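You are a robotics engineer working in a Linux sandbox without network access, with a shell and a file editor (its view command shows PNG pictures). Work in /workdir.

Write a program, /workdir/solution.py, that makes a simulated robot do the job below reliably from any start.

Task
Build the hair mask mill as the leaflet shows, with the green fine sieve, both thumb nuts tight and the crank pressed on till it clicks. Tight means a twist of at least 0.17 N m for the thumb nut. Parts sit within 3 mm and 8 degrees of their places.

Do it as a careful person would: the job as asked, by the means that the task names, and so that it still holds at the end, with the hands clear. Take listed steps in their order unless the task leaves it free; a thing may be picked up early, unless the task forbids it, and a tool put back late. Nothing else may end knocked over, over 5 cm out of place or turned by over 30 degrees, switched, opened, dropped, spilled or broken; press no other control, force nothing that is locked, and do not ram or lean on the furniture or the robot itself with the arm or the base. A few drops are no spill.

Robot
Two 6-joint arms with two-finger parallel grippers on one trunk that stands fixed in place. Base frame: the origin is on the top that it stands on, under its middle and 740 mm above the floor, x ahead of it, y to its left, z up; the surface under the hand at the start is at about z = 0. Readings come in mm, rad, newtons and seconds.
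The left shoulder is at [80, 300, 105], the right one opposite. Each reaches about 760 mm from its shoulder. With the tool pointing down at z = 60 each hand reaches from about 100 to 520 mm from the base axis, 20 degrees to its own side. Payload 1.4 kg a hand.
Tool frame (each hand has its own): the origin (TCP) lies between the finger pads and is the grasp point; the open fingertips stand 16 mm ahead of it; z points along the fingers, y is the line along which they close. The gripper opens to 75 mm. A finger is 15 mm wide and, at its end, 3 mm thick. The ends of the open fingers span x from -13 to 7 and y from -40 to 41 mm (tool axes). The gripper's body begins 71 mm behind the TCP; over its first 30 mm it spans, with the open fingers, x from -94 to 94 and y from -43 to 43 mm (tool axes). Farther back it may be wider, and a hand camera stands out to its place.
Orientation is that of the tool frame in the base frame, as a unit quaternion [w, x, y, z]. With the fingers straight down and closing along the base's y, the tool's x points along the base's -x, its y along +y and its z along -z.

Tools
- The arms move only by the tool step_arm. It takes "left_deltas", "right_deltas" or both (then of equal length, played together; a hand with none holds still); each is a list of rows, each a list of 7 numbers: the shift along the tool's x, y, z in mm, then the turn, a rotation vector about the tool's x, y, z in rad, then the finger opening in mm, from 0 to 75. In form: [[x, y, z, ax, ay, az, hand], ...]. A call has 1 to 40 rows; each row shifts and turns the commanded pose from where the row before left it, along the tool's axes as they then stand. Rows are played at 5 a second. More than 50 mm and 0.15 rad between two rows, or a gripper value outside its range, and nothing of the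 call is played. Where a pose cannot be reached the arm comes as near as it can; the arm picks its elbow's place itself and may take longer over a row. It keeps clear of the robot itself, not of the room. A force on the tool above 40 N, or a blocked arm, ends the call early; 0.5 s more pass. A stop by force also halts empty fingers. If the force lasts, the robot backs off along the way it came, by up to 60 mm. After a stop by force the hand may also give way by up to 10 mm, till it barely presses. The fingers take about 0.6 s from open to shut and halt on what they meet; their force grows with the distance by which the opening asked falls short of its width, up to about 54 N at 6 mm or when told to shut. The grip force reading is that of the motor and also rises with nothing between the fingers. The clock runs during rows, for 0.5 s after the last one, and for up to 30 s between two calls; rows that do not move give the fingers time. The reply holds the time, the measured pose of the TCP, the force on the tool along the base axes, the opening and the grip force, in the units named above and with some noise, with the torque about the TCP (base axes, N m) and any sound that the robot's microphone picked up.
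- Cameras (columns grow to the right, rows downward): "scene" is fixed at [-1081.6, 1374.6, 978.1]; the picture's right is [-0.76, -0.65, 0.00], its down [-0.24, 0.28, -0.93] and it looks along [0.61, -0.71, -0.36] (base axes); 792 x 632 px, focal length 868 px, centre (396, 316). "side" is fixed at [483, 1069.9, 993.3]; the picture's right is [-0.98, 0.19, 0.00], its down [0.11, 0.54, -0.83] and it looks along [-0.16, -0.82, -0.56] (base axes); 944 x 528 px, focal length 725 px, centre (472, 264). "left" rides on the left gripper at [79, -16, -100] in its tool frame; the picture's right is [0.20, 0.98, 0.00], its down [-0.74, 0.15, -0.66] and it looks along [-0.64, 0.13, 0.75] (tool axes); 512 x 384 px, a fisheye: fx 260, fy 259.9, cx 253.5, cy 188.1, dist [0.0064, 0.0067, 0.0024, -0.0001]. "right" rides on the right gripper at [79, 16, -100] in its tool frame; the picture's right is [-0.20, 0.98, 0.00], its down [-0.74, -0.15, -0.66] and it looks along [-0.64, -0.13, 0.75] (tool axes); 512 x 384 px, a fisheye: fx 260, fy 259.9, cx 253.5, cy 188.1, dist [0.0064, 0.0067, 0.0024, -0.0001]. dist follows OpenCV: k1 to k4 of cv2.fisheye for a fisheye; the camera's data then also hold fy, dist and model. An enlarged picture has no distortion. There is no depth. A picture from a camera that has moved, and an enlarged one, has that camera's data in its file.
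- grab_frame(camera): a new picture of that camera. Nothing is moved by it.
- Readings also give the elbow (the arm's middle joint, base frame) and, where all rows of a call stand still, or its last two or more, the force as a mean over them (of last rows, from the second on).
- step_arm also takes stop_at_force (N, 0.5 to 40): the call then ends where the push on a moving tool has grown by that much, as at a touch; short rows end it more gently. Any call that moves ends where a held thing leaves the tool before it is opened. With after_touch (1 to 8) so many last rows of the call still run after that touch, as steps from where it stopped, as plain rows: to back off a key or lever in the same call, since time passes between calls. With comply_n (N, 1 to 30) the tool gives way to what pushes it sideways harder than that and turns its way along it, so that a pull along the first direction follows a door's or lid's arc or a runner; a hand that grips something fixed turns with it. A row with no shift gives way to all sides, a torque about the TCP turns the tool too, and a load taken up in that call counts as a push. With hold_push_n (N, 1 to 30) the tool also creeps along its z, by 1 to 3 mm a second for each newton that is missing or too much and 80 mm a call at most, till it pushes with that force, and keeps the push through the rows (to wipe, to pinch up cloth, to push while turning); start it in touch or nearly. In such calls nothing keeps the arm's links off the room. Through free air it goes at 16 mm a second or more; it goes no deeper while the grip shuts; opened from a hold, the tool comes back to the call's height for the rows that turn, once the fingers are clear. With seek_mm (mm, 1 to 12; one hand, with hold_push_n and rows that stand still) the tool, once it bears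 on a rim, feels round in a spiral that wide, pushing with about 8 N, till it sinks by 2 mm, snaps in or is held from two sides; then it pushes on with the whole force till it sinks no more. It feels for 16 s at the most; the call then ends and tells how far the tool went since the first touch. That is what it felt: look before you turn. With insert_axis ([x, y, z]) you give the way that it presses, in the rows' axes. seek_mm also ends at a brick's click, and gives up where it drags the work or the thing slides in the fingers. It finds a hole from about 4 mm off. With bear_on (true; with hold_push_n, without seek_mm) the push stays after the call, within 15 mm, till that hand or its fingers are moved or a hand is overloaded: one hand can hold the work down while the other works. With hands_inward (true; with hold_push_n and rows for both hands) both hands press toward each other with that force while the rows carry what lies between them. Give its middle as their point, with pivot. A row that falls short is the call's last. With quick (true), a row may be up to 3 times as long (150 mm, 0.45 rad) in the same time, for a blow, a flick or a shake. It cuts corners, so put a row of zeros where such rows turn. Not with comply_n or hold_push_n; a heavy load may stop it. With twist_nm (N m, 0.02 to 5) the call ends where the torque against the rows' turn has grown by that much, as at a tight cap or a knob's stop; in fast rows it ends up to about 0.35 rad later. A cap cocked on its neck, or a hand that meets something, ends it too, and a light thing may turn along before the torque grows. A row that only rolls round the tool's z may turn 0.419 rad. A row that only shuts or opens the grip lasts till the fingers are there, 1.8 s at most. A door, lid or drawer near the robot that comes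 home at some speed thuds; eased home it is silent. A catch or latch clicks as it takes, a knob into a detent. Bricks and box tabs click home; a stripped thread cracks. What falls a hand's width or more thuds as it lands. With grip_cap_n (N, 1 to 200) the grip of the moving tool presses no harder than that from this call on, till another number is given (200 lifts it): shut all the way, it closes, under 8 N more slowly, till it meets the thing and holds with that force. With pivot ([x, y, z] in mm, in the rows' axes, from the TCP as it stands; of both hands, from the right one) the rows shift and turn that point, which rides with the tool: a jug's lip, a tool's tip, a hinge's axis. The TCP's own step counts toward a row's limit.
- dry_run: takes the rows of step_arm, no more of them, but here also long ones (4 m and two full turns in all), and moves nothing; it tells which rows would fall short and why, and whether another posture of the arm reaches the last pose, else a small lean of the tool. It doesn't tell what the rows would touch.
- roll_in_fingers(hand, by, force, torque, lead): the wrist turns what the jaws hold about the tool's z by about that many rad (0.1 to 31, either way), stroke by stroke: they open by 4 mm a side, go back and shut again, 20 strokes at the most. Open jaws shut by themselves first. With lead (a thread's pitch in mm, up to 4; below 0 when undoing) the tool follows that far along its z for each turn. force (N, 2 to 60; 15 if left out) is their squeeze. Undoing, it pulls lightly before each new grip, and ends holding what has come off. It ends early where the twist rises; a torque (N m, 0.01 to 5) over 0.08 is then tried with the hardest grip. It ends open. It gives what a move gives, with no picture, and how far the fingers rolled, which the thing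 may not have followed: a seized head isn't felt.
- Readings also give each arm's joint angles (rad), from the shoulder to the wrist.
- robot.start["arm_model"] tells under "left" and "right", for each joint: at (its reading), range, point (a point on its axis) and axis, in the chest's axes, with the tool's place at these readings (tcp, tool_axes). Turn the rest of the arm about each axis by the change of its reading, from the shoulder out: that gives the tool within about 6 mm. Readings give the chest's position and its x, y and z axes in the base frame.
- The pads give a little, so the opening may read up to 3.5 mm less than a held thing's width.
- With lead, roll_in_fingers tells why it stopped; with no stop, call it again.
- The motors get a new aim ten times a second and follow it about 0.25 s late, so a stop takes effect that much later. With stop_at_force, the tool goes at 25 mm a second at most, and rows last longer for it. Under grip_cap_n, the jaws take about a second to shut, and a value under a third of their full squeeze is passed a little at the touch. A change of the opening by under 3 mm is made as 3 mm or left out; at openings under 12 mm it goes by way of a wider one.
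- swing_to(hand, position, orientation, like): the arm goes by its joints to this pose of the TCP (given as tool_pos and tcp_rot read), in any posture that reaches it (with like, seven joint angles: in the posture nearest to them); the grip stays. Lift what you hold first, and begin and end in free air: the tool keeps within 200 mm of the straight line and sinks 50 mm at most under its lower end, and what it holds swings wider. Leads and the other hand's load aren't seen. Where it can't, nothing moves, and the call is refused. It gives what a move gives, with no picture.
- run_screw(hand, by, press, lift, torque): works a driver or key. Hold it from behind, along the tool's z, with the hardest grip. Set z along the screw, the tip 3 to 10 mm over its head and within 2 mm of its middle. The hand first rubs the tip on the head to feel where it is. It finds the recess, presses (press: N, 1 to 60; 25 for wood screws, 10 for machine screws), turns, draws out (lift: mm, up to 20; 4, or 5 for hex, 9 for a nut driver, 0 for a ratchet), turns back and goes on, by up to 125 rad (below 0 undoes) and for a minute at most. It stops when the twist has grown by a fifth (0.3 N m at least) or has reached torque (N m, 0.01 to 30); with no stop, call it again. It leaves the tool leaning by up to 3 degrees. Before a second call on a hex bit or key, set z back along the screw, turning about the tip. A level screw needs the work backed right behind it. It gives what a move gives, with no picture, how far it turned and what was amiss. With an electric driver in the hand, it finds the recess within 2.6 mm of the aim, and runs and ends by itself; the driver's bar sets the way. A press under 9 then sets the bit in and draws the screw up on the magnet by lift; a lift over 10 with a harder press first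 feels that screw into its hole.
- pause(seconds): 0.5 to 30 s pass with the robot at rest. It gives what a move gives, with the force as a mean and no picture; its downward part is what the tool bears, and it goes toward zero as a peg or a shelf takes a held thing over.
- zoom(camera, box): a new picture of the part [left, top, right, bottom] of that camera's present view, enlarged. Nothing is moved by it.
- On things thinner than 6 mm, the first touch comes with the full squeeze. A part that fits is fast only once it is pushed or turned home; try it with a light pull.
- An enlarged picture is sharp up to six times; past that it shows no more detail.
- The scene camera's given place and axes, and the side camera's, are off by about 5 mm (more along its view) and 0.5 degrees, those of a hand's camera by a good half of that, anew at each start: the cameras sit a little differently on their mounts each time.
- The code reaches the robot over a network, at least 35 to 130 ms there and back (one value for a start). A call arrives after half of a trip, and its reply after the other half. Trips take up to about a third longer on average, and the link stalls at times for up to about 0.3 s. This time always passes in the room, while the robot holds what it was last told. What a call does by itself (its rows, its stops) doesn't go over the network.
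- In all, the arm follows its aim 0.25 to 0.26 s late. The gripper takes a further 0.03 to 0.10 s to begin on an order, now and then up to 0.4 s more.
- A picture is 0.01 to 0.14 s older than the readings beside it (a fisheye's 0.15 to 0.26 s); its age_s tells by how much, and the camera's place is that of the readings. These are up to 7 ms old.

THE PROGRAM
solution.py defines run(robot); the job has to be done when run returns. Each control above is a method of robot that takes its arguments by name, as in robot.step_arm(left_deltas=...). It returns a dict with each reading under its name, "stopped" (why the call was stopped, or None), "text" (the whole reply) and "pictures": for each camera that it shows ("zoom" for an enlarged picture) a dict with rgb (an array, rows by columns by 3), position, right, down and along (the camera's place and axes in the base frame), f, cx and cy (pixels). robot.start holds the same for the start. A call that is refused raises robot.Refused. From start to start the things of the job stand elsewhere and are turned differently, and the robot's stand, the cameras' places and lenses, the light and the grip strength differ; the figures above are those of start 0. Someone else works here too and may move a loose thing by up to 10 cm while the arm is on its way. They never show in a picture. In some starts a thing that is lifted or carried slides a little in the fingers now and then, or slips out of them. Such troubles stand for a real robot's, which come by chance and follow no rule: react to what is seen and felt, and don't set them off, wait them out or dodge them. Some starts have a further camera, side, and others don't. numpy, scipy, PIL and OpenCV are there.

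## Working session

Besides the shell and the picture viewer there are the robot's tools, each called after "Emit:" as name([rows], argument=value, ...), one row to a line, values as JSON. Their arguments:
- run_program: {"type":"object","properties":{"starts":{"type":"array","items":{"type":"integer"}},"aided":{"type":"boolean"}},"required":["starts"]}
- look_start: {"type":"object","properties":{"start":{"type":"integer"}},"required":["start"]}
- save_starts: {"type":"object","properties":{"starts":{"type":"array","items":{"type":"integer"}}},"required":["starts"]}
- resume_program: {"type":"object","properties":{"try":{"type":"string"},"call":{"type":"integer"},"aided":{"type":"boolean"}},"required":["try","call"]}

Start 0 reads:
t: 0.0
left_tool_pos: [397.5, 293.4, 114.5]
left_tcp_rot: [-0.005, -0.003, 1.0, -0.006]
left_wrist_force: [0.2, -0.3, -0.3]
left_torque: [-0.05, 0.02, -0.04]
left_gripper_width: 75.0
left_grip_force: 0.1
left_joint angles: [0.01, 0.438, 0.0, 1.332, 1.382, 1.559, 0.017]
left_elbow: [192.1, 298.0, 344.1]
right_tool_pos: [398.3, -293.5, 122.8]
right_tcp_rot: [-0.007, 0.004, 1.0, 0.008]
right_wrist_force: [0.1, 0.2, 0.0]
right_torque: [0.04, -0.01, 0.04]
right_gripper_width: 75.0
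right_grip_force: 0.0
right_joint angles: [0.009, 0.447, 0.0, 1.288, 1.421, 1.555, 0.016]
right_elbow: [194.0, -299.1, 342.9]
chest position: [0.1, -0.1, 104.9]
chest axes: [[1.0, 0.0, 0.0], [0.0, 1.0, 0.0], [0.0, 0.0, 1.0]]
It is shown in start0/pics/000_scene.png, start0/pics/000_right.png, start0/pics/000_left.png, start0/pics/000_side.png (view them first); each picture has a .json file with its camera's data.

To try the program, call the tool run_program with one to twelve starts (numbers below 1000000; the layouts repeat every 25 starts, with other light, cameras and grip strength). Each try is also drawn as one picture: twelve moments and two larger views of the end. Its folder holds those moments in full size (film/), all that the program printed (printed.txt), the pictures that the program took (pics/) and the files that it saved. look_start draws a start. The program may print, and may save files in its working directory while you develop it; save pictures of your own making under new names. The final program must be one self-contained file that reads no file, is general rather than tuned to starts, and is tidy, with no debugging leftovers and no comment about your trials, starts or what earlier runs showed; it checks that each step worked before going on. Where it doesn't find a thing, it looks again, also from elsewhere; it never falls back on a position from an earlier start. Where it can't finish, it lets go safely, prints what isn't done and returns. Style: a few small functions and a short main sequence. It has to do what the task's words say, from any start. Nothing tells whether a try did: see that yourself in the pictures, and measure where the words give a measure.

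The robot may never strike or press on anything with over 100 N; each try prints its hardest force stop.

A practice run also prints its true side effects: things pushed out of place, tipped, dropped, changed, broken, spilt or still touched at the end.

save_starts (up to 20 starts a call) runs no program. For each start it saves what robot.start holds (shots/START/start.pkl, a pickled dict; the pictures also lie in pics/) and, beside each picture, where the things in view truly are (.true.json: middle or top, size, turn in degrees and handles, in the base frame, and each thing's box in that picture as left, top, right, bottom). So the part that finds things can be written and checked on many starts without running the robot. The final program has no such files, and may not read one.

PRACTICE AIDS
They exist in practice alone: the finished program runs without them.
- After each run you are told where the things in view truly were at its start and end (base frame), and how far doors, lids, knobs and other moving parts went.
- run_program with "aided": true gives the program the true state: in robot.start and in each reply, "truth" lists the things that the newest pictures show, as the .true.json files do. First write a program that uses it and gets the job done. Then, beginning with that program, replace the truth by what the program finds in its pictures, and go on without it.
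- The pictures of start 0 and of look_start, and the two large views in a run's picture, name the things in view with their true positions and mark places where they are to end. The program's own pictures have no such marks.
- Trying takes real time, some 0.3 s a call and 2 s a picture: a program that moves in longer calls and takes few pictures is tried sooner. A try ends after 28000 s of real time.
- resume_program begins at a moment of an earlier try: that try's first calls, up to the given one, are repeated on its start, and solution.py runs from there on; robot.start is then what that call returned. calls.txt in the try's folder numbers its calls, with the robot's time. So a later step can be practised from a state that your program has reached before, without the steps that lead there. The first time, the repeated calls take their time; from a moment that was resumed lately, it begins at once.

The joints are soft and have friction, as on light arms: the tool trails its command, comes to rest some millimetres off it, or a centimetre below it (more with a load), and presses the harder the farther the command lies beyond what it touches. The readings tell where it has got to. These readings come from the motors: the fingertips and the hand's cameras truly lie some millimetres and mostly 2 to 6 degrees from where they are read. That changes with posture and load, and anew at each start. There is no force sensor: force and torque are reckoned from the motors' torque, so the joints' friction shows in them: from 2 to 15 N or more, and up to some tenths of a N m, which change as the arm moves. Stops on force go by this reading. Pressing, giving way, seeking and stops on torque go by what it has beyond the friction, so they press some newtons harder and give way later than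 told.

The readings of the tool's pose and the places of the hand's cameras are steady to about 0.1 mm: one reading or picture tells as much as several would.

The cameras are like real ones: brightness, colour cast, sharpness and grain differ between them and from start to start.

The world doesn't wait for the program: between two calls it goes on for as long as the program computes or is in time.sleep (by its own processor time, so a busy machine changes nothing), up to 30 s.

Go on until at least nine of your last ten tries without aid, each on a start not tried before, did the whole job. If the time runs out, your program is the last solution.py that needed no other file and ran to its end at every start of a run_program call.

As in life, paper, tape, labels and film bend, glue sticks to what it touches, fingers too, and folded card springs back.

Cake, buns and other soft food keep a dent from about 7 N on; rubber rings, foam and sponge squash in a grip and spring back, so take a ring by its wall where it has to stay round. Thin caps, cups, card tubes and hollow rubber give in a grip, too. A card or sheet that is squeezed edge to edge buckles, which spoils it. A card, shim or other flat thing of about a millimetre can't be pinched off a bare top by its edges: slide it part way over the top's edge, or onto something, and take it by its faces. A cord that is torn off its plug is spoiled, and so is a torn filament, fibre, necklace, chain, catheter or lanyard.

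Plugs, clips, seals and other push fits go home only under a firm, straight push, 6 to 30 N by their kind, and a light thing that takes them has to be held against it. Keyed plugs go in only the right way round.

```bash
cd /workdir; ls -laR . | head -50; cat start0/pics/*.json; nproc; free -g; python3 -V; pip list 2>/dev/null | head -60
```

```text
.:
total 16
drwxr-xr-x  4 agent agent 4096 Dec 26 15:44 .
drwxr-xr-x 22 root  root  4096 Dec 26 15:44 ..
drwxr-xr-x  2 agent agent 4096 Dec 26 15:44 pics
drwxr-xr-x  3 agent agent 4096 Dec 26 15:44 start0

./pics:
total 8
drwxr-xr-x 2 agent agent 4096 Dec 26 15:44 .
drwxr-xr-x 4 agent agent 4096 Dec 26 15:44 ..

./start0:
total 12
drwxr-xr-x 3 agent agent 4096 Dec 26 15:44 .
drwxr-xr-x 4 agent agent 4096 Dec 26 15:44 ..
drwxr-xr-x 2 agent agent 4096 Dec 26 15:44 pics

./start0/pics:
total 1940
drwxr-xr-x 2 agent agent   4096 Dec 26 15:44 .
drwxr-xr-x 3 agent agent   4096 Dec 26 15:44 ..
-rw-r--r-- 1 agent agent    269 Jan  1  1970 000_left.json
-rw-r--r-- 1 agent agent 327569 Jan  1  1970 000_left.png
-rw-r--r-- 1 agent agent    271 Jan  1  1970 000_right.json
-rw-r--r-- 1 agent agent 293860 Jan  1  1970 000_right.png
-rw-r--r-- 1 agent agent    197 Jan  1  1970 000_scene.json
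-rw-r--r-- 1 agent agent 626721 Jan  1  1970 000_scene.png
-rw-r--r-- 1 agent agent    193 Jan  1  1970 000_side.json
-rw-r--r-- 1 agent agent 708035 Jan  1  1970 000_side.png
{"position": [320.4, 278.1, 216.7], "right": [-0.2106, 0.9775, -0.0092], "down": [0.745, 0.1666, 0.646], "along": [0.633, 0.1292, -0.7634], "f": 260.0, "cx": 253.5, "cy": 188.1, "fy": 259.9, "dist": [0.0064, 0.0067, 0.0024, -0.0001], "model": "fisheye", "age_s": 0.229}{"position": [321.8, -278.2, 224.0], "right": [0.2083, 0.978, 0.0128], "down": [0.7466, -0.1674, 0.6439], "along": [0.6319, -0.1245, -0.765], "f": 260.0, "cx": 253.5, "cy": 188.1, "fy": 259.9, "dist": [0.0064, 0.0067, 0.0024, -0.0001], "model": "fisheye", "age_s": 0.203}{"position": [-1081.6, 1374.6, 978.1], "right": [-0.7587, -0.6514, 0.0], "down": [-0.2362, 0.2751, -0.932], "along": [0.6071, -0.7071, -0.3626], "f": 868.2, "cx": 396.0, "cy": 316.0, "age_s": 0.05}{"position": [483.0, 1069.9, 993.3], "right": [-0.981, 0.1942, 0.0], "down": [0.1078, 0.5444, -0.8318], "along": [-0.1616, -0.816, -0.555], "f": 725.3, "cx": 472.0, "cy": 264.0, "age_s": 0.046}2
               total        used        free      shared  buff/cache   available
Mem:               3           0           3           0           0           3
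Swap:              0           0           0
Python 3.13.15
```

View /workdir/start0/pics/000_scene.png

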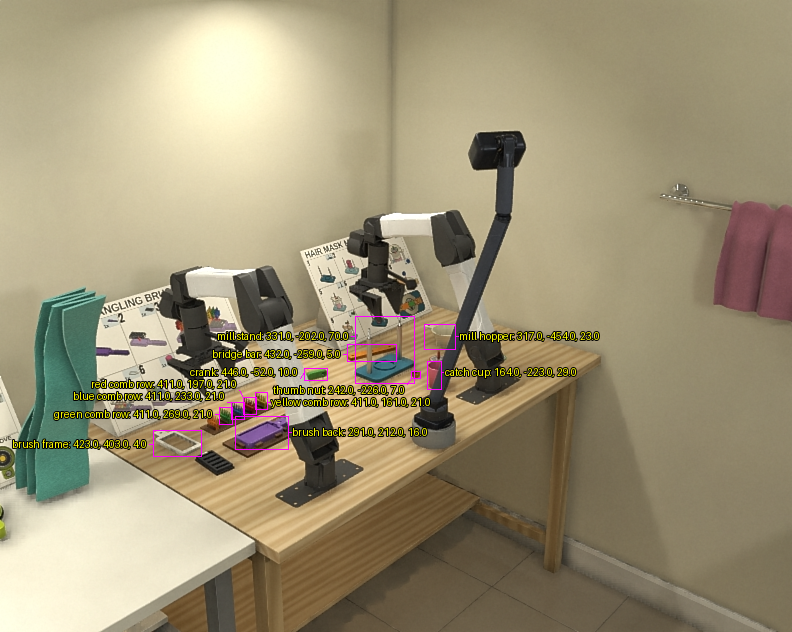

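View /workdir/start0/pics/000_side.png

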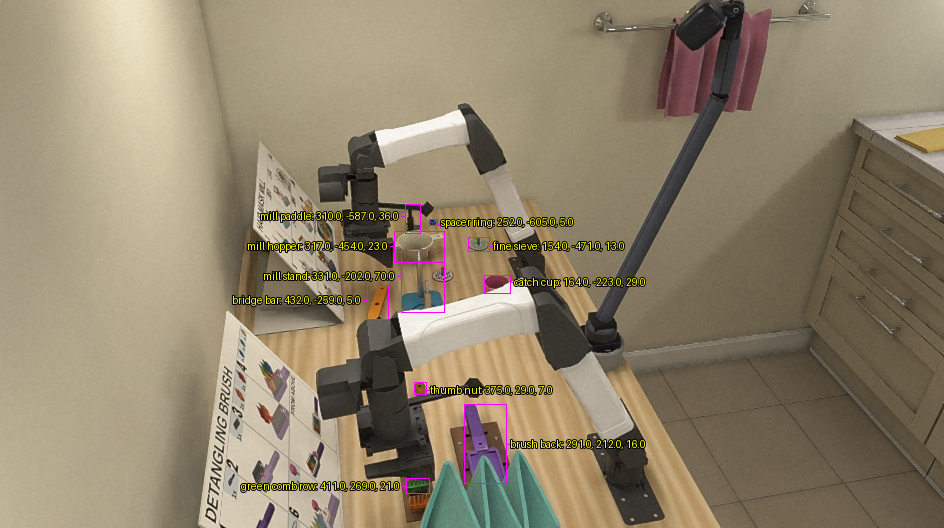

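View /workdir/start0/pics/000_left.png

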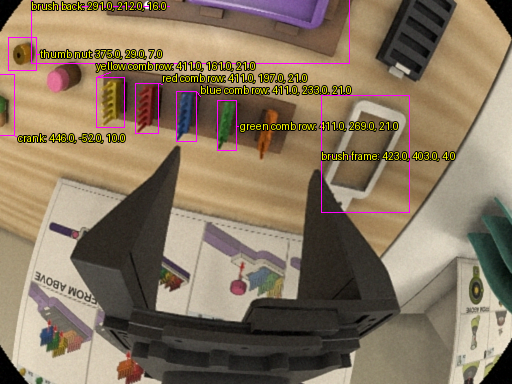

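View /workdir/start0/pics/000_right.png

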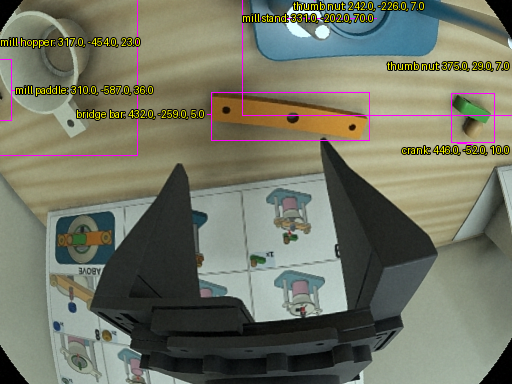

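Emit:
save_starts(starts=[0,1,2,3,4,5,6,7,8,9,10,11])

```text
shots/0: start.pkl, pics/000_scene.true.json, pics/000_right.true.json, pics/000_left.true.json, pics/000_side.true.json
shots/1: start.pkl, pics/000_scene.true.json, pics/000_right.true.json, pics/000_left.true.json, pics/000_side.true.json
shots/2: start.pkl, pics/000_scene.true.json, pics/000_right.true.json, pics/000_left.true.json, pics/000_side.true.json
shots/3: start.pkl, pics/000_scene.true.json, pics/000_right.true.json, pics/000_left.true.json, pics/000_side.true.json
shots/4: start.pkl, pics/000_scene.true.json, pics/000_right.true.json, pics/000_left.true.json, pics/000_side.true.json
shots/5: start.pkl, pics/000_scene.true.json, pics/000_right.true.json, pics/000_left.true.json, pics/000_side.true.json
shots/6: start.pkl, pics/000_scene.true.json, pics/000_right.true.json, pics/000_left.true.json, pics/000_side.true.json
shots/7: start.pkl, pics/000_scene.true.json, pics/000_right.true.json, pics/000_left.true.json, pics/000_side.true.json
shots/8: start.pkl, pics/000_scene.true.json, pics/000_right.true.json, pics/000_left.true.json, pics/000_side.true.json
shots/9: start.pkl, pics/000_scene.true.json, pics/000_right.true.json, pics/000_left.true.json, pics/000_side.true.json
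shots/10: start.pkl, pics/000_scene.true.json, pics/000_right.true.json, pics/000_left.true.json, pics/000_side.true.json
shots/11: start.pkl, pics/000_scene.true.json, pics/000_right.true.json, pics/000_left.true.json, pics/000_side.true.json
```

Emit:
look_start(start=1)

```text
t: 0.0
left_tool_pos: [398.6, 293.4, 118.8]
left_tcp_rot: [-0.004, -0.002, 1.0, -0.007]
left_wrist_force: [-0.1, 0.2, 0.8]
left_torque: [0.02, 0.0, -0.01]
left_gripper_width: 74.9
left_grip_force: 0.1
left_joint angles: [0.01, 0.44, 0.0, 1.312, 1.396, 1.555, 0.014]
left_elbow: [192.1, 299.2, 343.8]
right_tool_pos: [398.5, -292.7, 126.3]
right_tcp_rot: [-0.012, 0.004, 1.0, 0.009]
right_wrist_force: [0.5, 0.2, 0.9]
right_torque: [0.02, -0.02, -0.01]
right_gripper_width: 74.9
right_grip_force: 0.0
right_joint angles: [0.01, 0.461, 0.0, 1.255, 1.45, 1.553, 0.017]
right_elbow: [197.0, -299.0, 341.1]
chest position: [0.1, 0.0, 104.9]
chest axes: [[1.0, 0.0, 0.0], [0.0, 1.0, 0.0], [0.0, 0.0, 1.0]]
pictures: runs/002_start1/pics/000_scene.png, runs/002_start1/pics/000_right.png, runs/002_start1/pics/000_left.png, runs/002_start1/pics/000_side.png
```

```bash
cd /workdir; ls shots/0 shots/0/pics; for c in scene side right left; do echo $c; cat shots/0/pics/000_$c.true.json; echo; done; python3 -c "
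import pickle
d=pickle.load(open('shots/0/start.pkl','rb'))
for k,v in d.items():
    if k=='pictures':
        for c,p in v.items(): print(c,{a:(b if a!='rgb' else b.shape) for a,b in p.items()})
    else: print(k,repr(v))
"; python3 -c "
import numpy, scipy, cv2, PIL; print(numpy.__version__, scipy.__version__, cv2.__version__, PIL.__version__)
import matplotlib"; python3 -c "import torch"; python3 -c "import numba"; which gcc g++
```

```text
shots/0:
pics
start.pkl

shots/0/pics:
000_left.json
000_left.png
000_left.true.json
000_right.json
000_right.png
000_right.true.json
000_scene.json
000_scene.png
000_scene.true.json
000_side.json
000_side.png
000_side.true.json
scene
{"time_s": 0.0, "things": [{"name": "catch cup", "centre": [164.0, -223.0, 29.0], "size": [58.0, 57.0, 58.0], "yaw": 136.0, "tilt": 0, "foot_top_z": [0.0, 58.0], "box": [427, 361, 441, 389]}, {"name": "mill hopper", "centre": [317.0, -454.0, 23.0], "size": [144.0, 91.0, 46.0], "yaw": 9.0, "tilt": 0, "foot_top_z": [0.0, 46.0], "box": [424, 324, 455, 349]}, {"name": "fine sieve", "centre": [154.0, -471.0, 13.0], "size": [52.0, 52.0, 26.0], "yaw": 179.0, "tilt": 0, "foot_top_z": [0.0, 26.0]}, {"name": "mill paddle", "centre": [310.0, -587.0, 36.0], "size": [47.0, 41.0, 72.0], "yaw": -100.0, "tilt": 0, "foot_top_z": [0.0, 72.0]}, {"name": "bridge bar", "centre": [432.0, -259.0, 5.0], "size": [146.0, 24.0, 10.0], "yaw": -106.0, "tilt": 0, "foot_top_z": [0.0, 10.0], "box": [347, 344, 396, 361]}, {"name": "spacer ring", "centre": [252.0, -605.0, 5.0], "size": [21.0, 20.0, 9.0], "yaw": 46.0, "tilt": 0, "foot_top_z": [0.0, 9.0]}, {"name": "thumb nut", "centre": [375.0, 29.0, 7.0], "size": [23.0, 23.0, 14.0], "yaw": -166.0, "tilt": 0, "foot_top_z": [0.0, 14.0]}, {"name": "thumb nut", "centre": [242.0, -226.0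, 7.0], "size": [23.0, 23.0, 14.0], "yaw": -104.0, "tilt": 0, "foot_top_z": [0.0, 14.0], "box": [411, 371, 420, 378]}, {"name": "crank", "centre": [446.0, -52.0, 10.0], "size": [56.0, 20.0, 38.0], "yaw": 73.0, "tilt": 90, "foot_top_z": [0.0, 20.0], "box": [304, 368, 327, 380]}, {"name": "green comb row", "centre": [411.0, 269.0, 21.0], "size": [9.0, 37.0, 33.0], "yaw": -90.0, "tilt": 0, "foot_top_z": [4.0, 37.0], "box": [219, 407, 232, 424]}, {"name": "blue comb row", "centre": [411.0, 233.0, 21.0], "size": [9.0, 37.0, 33.0], "yaw": -90.0, "tilt": 0, "foot_top_z": [4.0, 37.0], "box": [231, 402, 244, 419]}, {"name": "red comb row", "centre": [411.0, 197.0, 21.0], "size": [9.0, 37.0, 33.0], "yaw": -90.0, "tilt": 0, "foot_top_z": [4.0, 37.0], "box": [243, 397, 256, 414]}, {"name": "mill stand", "centre": [331.0, -202.0, 70.0], "size": [160.0, 92.0, 140.0], "yaw": -90.0, "tilt": 0, "foot_top_z": [0.0, 140.0], "box": [355, 316, 414, 383]}, {"name": "brush frame", "centre": [423.0, 403.0, 4.0], "size": [129.0, 56.0, 8.0], "yaw": 2.0, "tilt": 0, "foot_top_z": [0.0, 8.0], "box": [153, 430, 201, 456]}, {"name": "brush back", "centre": [291.0, 212.0, 16.0], "size": [217.0, 56.0, 15.0], "yaw": -90.0, "tilt": 0, "foot_top_z": [8.0, 23.0], "box": [235, 416, 288, 449]}, {"name": "yellow comb row", "centre": [411.0, 161.0, 21.0], "size": [9.0, 37.0, 33.0], "yaw": -90.0, "tilt": 0, "foot_top_z": [4.0, 37.0], "box": [255, 392, 267, 409]}]}
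side
{"time_s": 0.0, "things": [{"name": "catch cup", "centre": [164.0, -223.0, 29.0], "size": [58.0, 57.0, 58.0], "yaw": 136.0, "tilt": 0, "foot_top_z": [0.0, 58.0], "box": [484, 275, 510, 293]}, {"name": "mill hopper", "centre": [317.0, -454.0, 23.0], "size": [144.0, 91.0, 46.0], "yaw": 9.0, "tilt": 0, "foot_top_z": [0.0, 46.0], "box": [394, 231, 444, 262]}, {"name": "fine sieve", "centre": [154.0, -471.0, 13.0], "size": [52.0, 52.0, 26.0], "yaw": 179.0, "tilt": 0, "foot_top_z": [0.0, 26.0], "box": [468, 237, 489, 251]}, {"name": "mill paddle", "centre": [310.0, -587.0, 36.0], "size": [47.0, 41.0, 72.0], "yaw": -100.0, "tilt": 0, "foot_top_z": [0.0, 72.0], "box": [405, 204, 420, 233]}, {"name": "bridge bar", "centre": [432.0, -259.0, 5.0], "size": [146.0, 24.0, 10.0], "yaw": -106.0, "tilt": 0, "foot_top_z": [0.0, 10.0], "box": [367, 285, 388, 319]}, {"name": "spacer ring", "centre": [252.0, -605.0, 5.0], "size": [21.0, 20.0, 9.0], "yaw": 46.0, "tilt": 0, "foot_top_z": [0.0, 9.0], "box": [429, 219, 437, 225]}, {"name": "thumb nut", "centre": [375.0, 29.0, 7.0], "size": [23.0, 23.0, 14.0], "yaw": -166.0, "tilt": 0, "foot_top_z": [0.0, 14.0], "box": [414, 382, 426, 394]}, {"name": "thumb nut", "centre": [242.0, -226.0, 7.0], "size": [23.0, 23.0, 14.0], "yaw": -104.0, "tilt": 0, "foot_top_z": [0.0, 14.0]}, {"name": "crank", "centre": [446.0, -52.0, 10.0], "size": [56.0, 20.0, 38.0], "yaw": 73.0, "tilt": 90, "foot_top_z": [0.0, 20.0]}, {"name": "green comb row", "centre": [411.0, 269.0, 21.0], "size": [9.0, 37.0, 33.0], "yaw": -90.0, "tilt": 0, "foot_top_z": [4.0, 37.0], "box": [406, 478, 429, 493]}, {"name": "blue comb row", "centre": [411.0, 233.0, 21.0], "size": [9.0, 37.0, 33.0], "yaw": -90.0, "tilt": 0, "foot_top_z": [4.0, 37.0]}, {"name": "red comb row", "centre": [411.0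, 197.0, 21.0], "size": [9.0, 37.0, 33.0], "yaw": -90.0, "tilt": 0, "foot_top_z": [4.0, 37.0]}, {"name": "mill stand", "centre": [331.0, -202.0, 70.0], "size": [160.0, 92.0, 140.0], "yaw": -90.0, "tilt": 0, "foot_top_z": [0.0, 140.0], "box": [401, 249, 444, 312]}, {"name": "brush frame", "centre": [423.0, 403.0, 4.0], "size": [129.0, 56.0, 8.0], "yaw": 2.0, "tilt": 0, "foot_top_z": [0.0, 8.0]}, {"name": "brush back", "centre": [291.0, 212.0, 16.0], "size": [217.0, 56.0, 15.0], "yaw": -90.0, "tilt": 0, "foot_top_z": [8.0, 23.0], "box": [464, 404, 506, 483]}, {"name": "yellow comb row", "centre": [411.0, 161.0, 21.0], "size": [9.0, 37.0, 33.0], "yaw": -90.0, "tilt": 0, "foot_top_z": [4.0, 37.0]}]}
right
{"time_s": 0.0, "things": [{"name": "catch cup", "centre": [164.0, -223.0, 29.0], "size": [58.0, 57.0, 58.0], "yaw": 136.0, "tilt": 0, "foot_top_z": [0.0, 58.0]}, {"name": "mill hopper", "centre": [317.0, -454.0, 23.0], "size": [144.0, 91.0, 46.0], "yaw": 9.0, "tilt": 0, "foot_top_z": [0.0, 46.0], "box": [-47, -68, 137, 155]}, {"name": "fine sieve", "centre": [154.0, -471.0, 13.0], "size": [52.0, 52.0, 26.0], "yaw": 179.0, "tilt": 0, "foot_top_z": [0.0, 26.0]}, {"name": "mill paddle", "centre": [310.0, -587.0, 36.0], "size": [47.0, 41.0, 72.0], "yaw": -100.0, "tilt": 0, "foot_top_z": [0.0, 72.0], "box": [-44, 59, 11, 120]}, {"name": "bridge bar", "centre": [432.0, -259.0, 5.0], "size": [146.0, 24.0, 10.0], "yaw": -106.0, "tilt": 0, "foot_top_z": [0.0, 10.0], "box": [211, 92, 369, 140]}, {"name": "spacer ring", "centre": [252.0, -605.0, 5.0], "size": [21.0, 20.0, 9.0], "yaw": 46.0, "tilt": 0, "foot_top_z": [0.0, 9.0]}, {"name": "thumb nut", "centre": [375.0, 29.0, 7.0], "size": [23.0, 23.0, 14.0], "yaw": -166.0, "tilt": 0, "foot_top_z": [0.0, 14.0], "box": [512, 48, 540, 82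]}, {"name": "thumb nut", "centre": [242.0, -226.0, 7.0], "size": [23.0, 23.0, 14.0], "yaw": -104.0, "tilt": 0, "foot_top_z": [0.0, 14.0], "box": [293, -112, 336, -90]}, {"name": "crank", "centre": [446.0, -52.0, 10.0], "size": [56.0, 20.0, 38.0], "yaw": 73.0, "tilt": 90, "foot_top_z": [0.0, 20.0], "box": [451, 93, 494, 142]}, {"name": "green comb row", "centre": [411.0, 269.0, 21.0], "size": [9.0, 37.0, 33.0], "yaw": -90.0, "tilt": 0, "foot_top_z": [4.0, 37.0]}, {"name": "blue comb row", "centre": [411.0, 233.0, 21.0], "size": [9.0, 37.0, 33.0], "yaw": -90.0, "tilt": 0, "foot_top_z": [4.0, 37.0]}, {"name": "red comb row", "centre": [411.0, 197.0, 21.0], "size": [9.0, 37.0, 33.0], "yaw": -90.0, "tilt": 0, "foot_top_z": [4.0, 37.0]}, {"name": "mill stand", "centre": [331.0, -202.0, 70.0], "size": [160.0, 92.0, 140.0], "yaw": -90.0, "tilt": 0, "foot_top_z": [0.0, 140.0], "box": [242, -77, 550, 115]}, {"name": "brush frame", "centre": [423.0, 403.0, 4.0], "size": [129.0, 56.0, 8.0], "yaw": 2.0, "tilt": 0, "foot_top_z": [0.0, 8.0]}, {"name": "brush back", "centre": [291.0, 212.0, 16.0], "size": [217.0, 56.0, 15.0], "yaw": -90.0, "tilt": 0, "foot_top_z": [8.0, 23.0]}, {"name": "yellow comb row", "centre": [411.0, 161.0, 21.0], "size": [9.0, 37.0, 33.0], "yaw": -90.0, "tilt": 0, "foot_top_z": [4.0, 37.0]}]}
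left
{"time_s": 0.0, "things": [{"name": "catch cup", "centre": [164.0, -223.0, 29.0], "size": [58.0, 57.0, 58.0], "yaw": 136.0, "tilt": 0, "foot_top_z": [0.0, 58.0]}, {"name": "mill hopper", "centre": [317.0, -454.0, 23.0], "size": [144.0, 91.0, 46.0], "yaw": 9.0, "tilt": 0, "foot_top_z": [0.0, 46.0]}, {"name": "fine sieve", "centre": [154.0, -471.0, 13.0], "size": [52.0, 52.0, 26.0], "yaw": 179.0, "tilt": 0, "foot_top_z": [0.0, 26.0]}, {"name": "mill paddle", "centre": [310.0, -587.0, 36.0], "size": [47.0, 41.0, 72.0], "yaw": -100.0, "tilt": 0, "foot_top_z": [0.0, 72.0]}, {"name": "bridge bar", "centre": [432.0, -259.0, 5.0], "size": [146.0, 24.0, 10.0], "yaw": -106.0, "tilt": 0, "foot_top_z": [0.0, 10.0]}, {"name": "spacer ring", "centre": [252.0, -605.0, 5.0], "size": [21.0, 20.0, 9.0], "yaw": 46.0, "tilt": 0, "foot_top_z": [0.0, 9.0]}, {"name": "thumb nut", "centre": [375.0, 29.0, 7.0], "size": [23.0, 23.0, 14.0], "yaw": -166.0, "tilt": 0, "foot_top_z": [0.0, 14.0], "box": [8, 37, 36, 70]}, {"name": "thumb nut", "centre": [242.0, -226.0, 7.0], "size": [23.0, 23.0, 14.0], "yaw": -104.0, "tilt": 0, "foot_top_z": [0.0, 14.0]}, {"name": "crank", "centre": [446.0, -52.0, 10.0], "size": [56.0, 20.0, 38.0], "yaw": 73.0, "tilt": 90, "foot_top_z": [0.0, 20.0], "box": [-32, 74, 14, 135]}, {"name": "green comb row", "centre": [411.0, 269.0, 21.0], "size": [9.0, 37.0, 33.0], "yaw": -90.0, "tilt": 0, "foot_top_z": [4.0, 37.0], "box": [217, 100, 236, 150]}, {"name": "blue comb row", "centre": [411.0, 233.0, 21.0], "size": [9.0, 37.0, 33.0], "yaw": -90.0, "tilt": 0, "foot_top_z": [4.0, 37.0], "box": [176, 91, 196, 141]}, {"name": "red comb row", "centre": [411.0, 197.0, 21.0], "size": [9.0, 37.0, 33.0], "yaw": -90.0, "tilt": 0, "foot_top_z": [4.0, 37.0], "box": [135, 83, 158, 133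]}, {"name": "mill stand", "centre": [331.0, -202.0, 70.0], "size": [160.0, 92.0, 140.0], "yaw": -90.0, "tilt": 0, "foot_top_z": [0.0, 140.0]}, {"name": "brush frame", "centre": [423.0, 403.0, 4.0], "size": [129.0, 56.0, 8.0], "yaw": 2.0, "tilt": 0, "foot_top_z": [0.0, 8.0], "box": [321, 95, 409, 212]}, {"name": "brush back", "centre": [291.0, 212.0, 16.0], "size": [217.0, 56.0, 15.0], "yaw": -90.0, "tilt": 0, "foot_top_z": [8.0, 23.0], "box": [31, -74, 349, 63]}, {"name": "yellow comb row", "centre": [411.0, 161.0, 21.0], "size": [9.0, 37.0, 33.0], "yaw": -90.0, "tilt": 0, "foot_top_z": [4.0, 37.0], "box": [96, 77, 124, 127]}]}
stopped None
text 't: 0.0\nleft_tool_pos: [397.5, 293.4, 114.5]\nleft_tcp_rot: [-0.005, -0.003, 1.0, -0.006]\nleft_wrist_force: [0.2, -0.3, -0.3]\nleft_torque: [-0.05, 0.02, -0.04]\nleft_gripper_width: 75.0\nleft_grip_force: 0.1\nleft_joint angles: [0.01, 0.438, 0.0, 1.332, 1.382, 1.559, 0.017]\nleft_elbow: [192.1, 298.0, 344.1]\nright_tool_pos: [398.3, -293.5, 122.8]\nright_tcp_rot: [-0.007, 0.004, 1.0, 0.008]\nright_wrist_force: [0.1, 0.2, 0.0]\nright_torque: [0.04, -0.01, 0.04]\nright_gripper_width: 75.0\nright_grip_force: 0.0\nright_joint angles: [0.009, 0.447, 0.0, 1.288, 1.421, 1.555, 0.016]\nright_elbow: [194.0, -299.1, 342.9]\nchest position: [0.1, -0.1, 104.9]\nchest axes: [[1.0, 0.0, 0.0], [0.0, 1.0, 0.0], [0.0, 0.0, 1.0]]'
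t 0.0
left_tool_pos [397.5, 293.4, 114.5]
left_tcp_rot [-0.005, -0.003, 1.0, -0.006]
left_wrist_force [0.2, -0.3, -0.3]
left_torque [-0.05, 0.02, -0.04]
left_gripper_width 75.0
left_grip_force 0.1
left_joint angles [0.01, 0.438, 0.0, 1.332, 1.382, 1.559, 0.017]
left_elbow [192.1, 298.0, 344.1]
right_tool_pos [398.3, -293.5, 122.8]
right_tcp_rot [-0.007, 0.004, 1.0, 0.008]
right_wrist_force [0.1, 0.2, 0.0]
right_torque [0.04, -0.01, 0.04]
right_gripper_width 75.0
right_grip_force 0.0
right_joint angles [0.009, 0.447, 0.0, 1.288, 1.421, 1.555, 0.016]
right_elbow [194.0, -299.1, 342.9]
chest position [0.1, -0.1, 104.9]
chest axes [[1.0, 0.0, 0.0], [0.0, 1.0, 0.0], [0.0, 0.0, 1.0]]
scene {'position': array([-1081.6,  1374.6,   978.1]), 'right': array([-0.7587, -0.6514,  0.    ]), 'down': array([-0.2362,  0.2751, -0.932 ]), 'along': array([ 0.6071, -0.7071, -0.3626]), 'f': 868.2, 'cx': 396.0, 'cy': 316.0, 'age_s': 0.05, 'rgb': (632, 792, 3)}
right {'position': array([ 321.8, -278.2,  224. ]), 'right': array([0.2083, 0.978 , 0.0128]), 'down': array([ 0.7466, -0.1674,  0.6439]), 'along': array([ 0.6319, -0.1245, -0.765 ]), 'f': 260.0, 'cx': 253.5, 'cy': 188.1, 'fy': 259.9, 'dist': array([ 0.0064,  0.0067,  0.0024, -0.0001]), 'model': 'fisheye', 'age_s': 0.203, 'rgb': (384, 512, 3)}
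left {'position': array([320.4, 278.1, 216.7]), 'right': array([-0.2106,  0.9775, -0.0092]), 'down': array([0.745 , 0.1666, 0.646 ]), 'along': array([ 0.633 ,  0.1292, -0.7634]), 'f': 260.0, 'cx': 253.5, 'cy': 188.1, 'fy': 259.9, 'dist': array([ 0.0064,  0.0067,  0.0024, -0.0001]), 'model': 'fisheye', 'age_s': 0.229, 'rgb': (384, 512, 3)}
side {'position': array([ 483. , 1069.9,  993.3]), 'right': array([-0.981 ,  0.1942,  0.    ]), 'down': array([ 0.1078,  0.5444, -0.8318]), 'along': array([-0.1616, -0.816 , -0.555 ]), 'f': 725.3, 'cx': 472.0, 'cy': 264.0, 'age_s': 0.046, 'rgb': (528, 944, 3)}
arm_model {'left': {'at': [0.01134, 0.43825, 0.0, 1.33186, 1.38248, 1.55875, 0.0171], 'range': [[-2.58309, 3.01942], [-1.53589, 2.05949], [0.0, 0.0], [0.03491, 3.05433], [-1.53589, 1.53589], [0.03491, 3.10669], [-2.05949, 2.05949]], 'point': [[60.0, 300.0, -40.9], [80.0, 299.7, 0.0], [80.0, 299.7, 0.0], [192.0, 298.5, 239.1], [444.1, 295.6, 249.3], [482.7, 295.2, 174.9], [442.8, 295.3, 140.1]], 'axis': [[0.0, 0.0, -1.0], [0.0113, 0.9999, 0.0], [0.0, 0.0, 0.0], [0.0113, 0.9999, 0.0], [0.0113, 0.9999, 0.0], [0.9999, -0.0113, -0.0111], [0.0112, 0.012, 0.9999]], 'slides': [False, False, False, False, False, False, False], 'tcp': [397.4, 293.4, 9.6], 'tool_axes': [[-0.9999, -0.0058, 0.0113], [-0.006, 0.9999, -0.0119], [-0.0112, -0.012, -0.9999]]}, 'right': {'at': [0.00942, 0.4468, 0.0, 1.28735, 1.42052, 1.55474, 0.01641], 'range': [[-2.58309, 3.01942], [-1.53589, 2.05949], [0.0, 0.0], [0.03491, 3.05433], [-1.53589, 1.53589], [0.03491, 3.10669], [-2.05949, 2.05949]], 'point': [[60.0, -300.0, -40.9], [80.0, -299.8, 0.0], [80.0, -299.8, 0.0], [194.1, -298.7, 238.1], [445.6, -296.3, 257.5], [484.1, -296.0, 182.9], [444.1, -295.8, 148.2]], 'axis': [[0.0, 0.0, 1.0], [-0.0094, 1.0, 0.0], [0.0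, 0.0, 0.0], [-0.0094, 1.0, 0.0], [-0.0094, 1.0, 0.0], [-0.9999, -0.0094, 0.0132], [-0.0133, 0.0159, -0.9998]], 'slides': [False, False, False, False, False, False, False], 'tcp': [398.4, -293.4, 17.8], 'tool_axes': [[-0.9999, 0.007, 0.0134], [0.0072, 0.9998, 0.0158], [-0.0133, 0.0159, -0.9998]]}}
2.3.5 1.16.1 4.12.0 12.3.0Traceback (most recent call last):
  File "<string>", line 3, in <module>
    import matplotlib
ModuleNotFoundError: No module named 'matplotlib'
Traceback (most recent call last):
  File "<string>", line 1, in <module>
    import torch
ModuleNotFoundError: No module named 'torch'
Traceback (most recent call last):
  File "<string>", line 1, in <module>
    import numba
ModuleNotFoundError: No module named 'numba'
which: no gcc in (/usr/local/sbin:/usr/local/bin:/usr/sbin:/usr/bin:/sbin:/bin)
which: no g++ in (/usr/local/sbin:/usr/local/bin:/usr/sbin:/usr/bin:/sbin:/bin)
```

View /workdir/runs/002_start1/pics/000_scene.png

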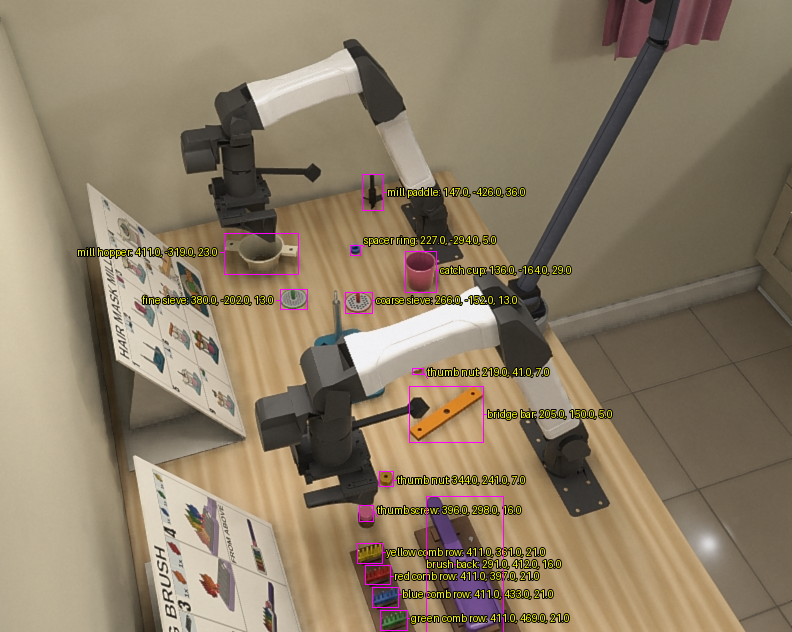

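View /workdir/runs/002_start1/pics/000_side.png

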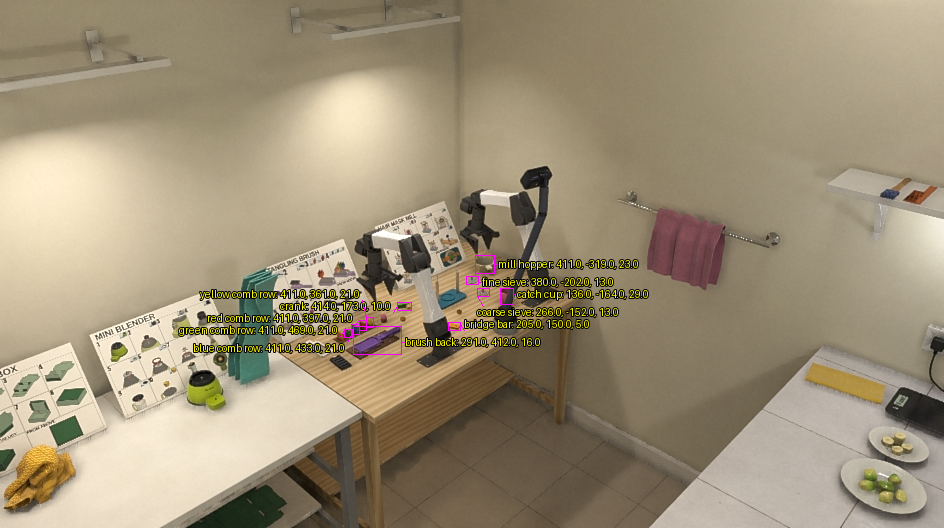

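Emit:
save_starts(starts=[12,13,14,15,16,17,18,19,20,21,22,23,24,25,26,27])

```text
shots/12: start.pkl, pics/000_scene.true.json, pics/000_right.true.json, pics/000_left.true.json, pics/000_side.true.json
shots/13: start.pkl, pics/000_scene.true.json, pics/000_right.true.json, pics/000_left.true.json, pics/000_side.true.json
shots/14: start.pkl, pics/000_scene.true.json, pics/000_right.true.json, pics/000_left.true.json, pics/000_side.true.json
shots/15: start.pkl, pics/000_scene.true.json, pics/000_right.true.json, pics/000_left.true.json, pics/000_side.true.json
shots/16: start.pkl, pics/000_scene.true.json, pics/000_right.true.json, pics/000_left.true.json, pics/000_side.true.json
shots/17: start.pkl, pics/000_scene.true.json, pics/000_right.true.json, pics/000_left.true.json, pics/000_side.true.json
shots/18: start.pkl, pics/000_scene.true.json, pics/000_right.true.json, pics/000_left.true.json, pics/000_side.true.json
shots/19: start.pkl, pics/000_scene.true.json, pics/000_right.true.json, pics/000_left.true.json, pics/000_side.true.json
shots/20: start.pkl, pics/000_scene.true.json, pics/000_right.true.json, pics/000_left.true.json, pics/000_side.true.json
shots/21: start.pkl, pics/000_scene.true.json, pics/000_right.true.json, pics/000_left.true.json, pics/000_side.true.json
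shots/22: start.pkl, pics/000_scene.true.json, pics/000_right.true.json, pics/000_left.true.json, pics/000_side.true.json
shots/23: start.pkl, pics/000_scene.true.json, pics/000_right.true.json, pics/000_left.true.json, pics/000_side.true.json
shots/24: start.pkl, pics/000_scene.true.json, pics/000_right.true.json, pics/000_left.true.json, pics/000_side.true.json
shots/25: start.pkl, pics/000_scene.true.json, pics/000_right.true.json, pics/000_left.true.json, pics/000_side.true.json
shots/26: start.pkl, pics/000_scene.true.json, pics/000_right.true.json, pics/000_left.true.json, pics/000_side.true.json
shots/27: start.pkl, pics/000_scene.true.json, pics/000_right.true.json, pics/000_left.true.json, pics/000_side.true.json
```

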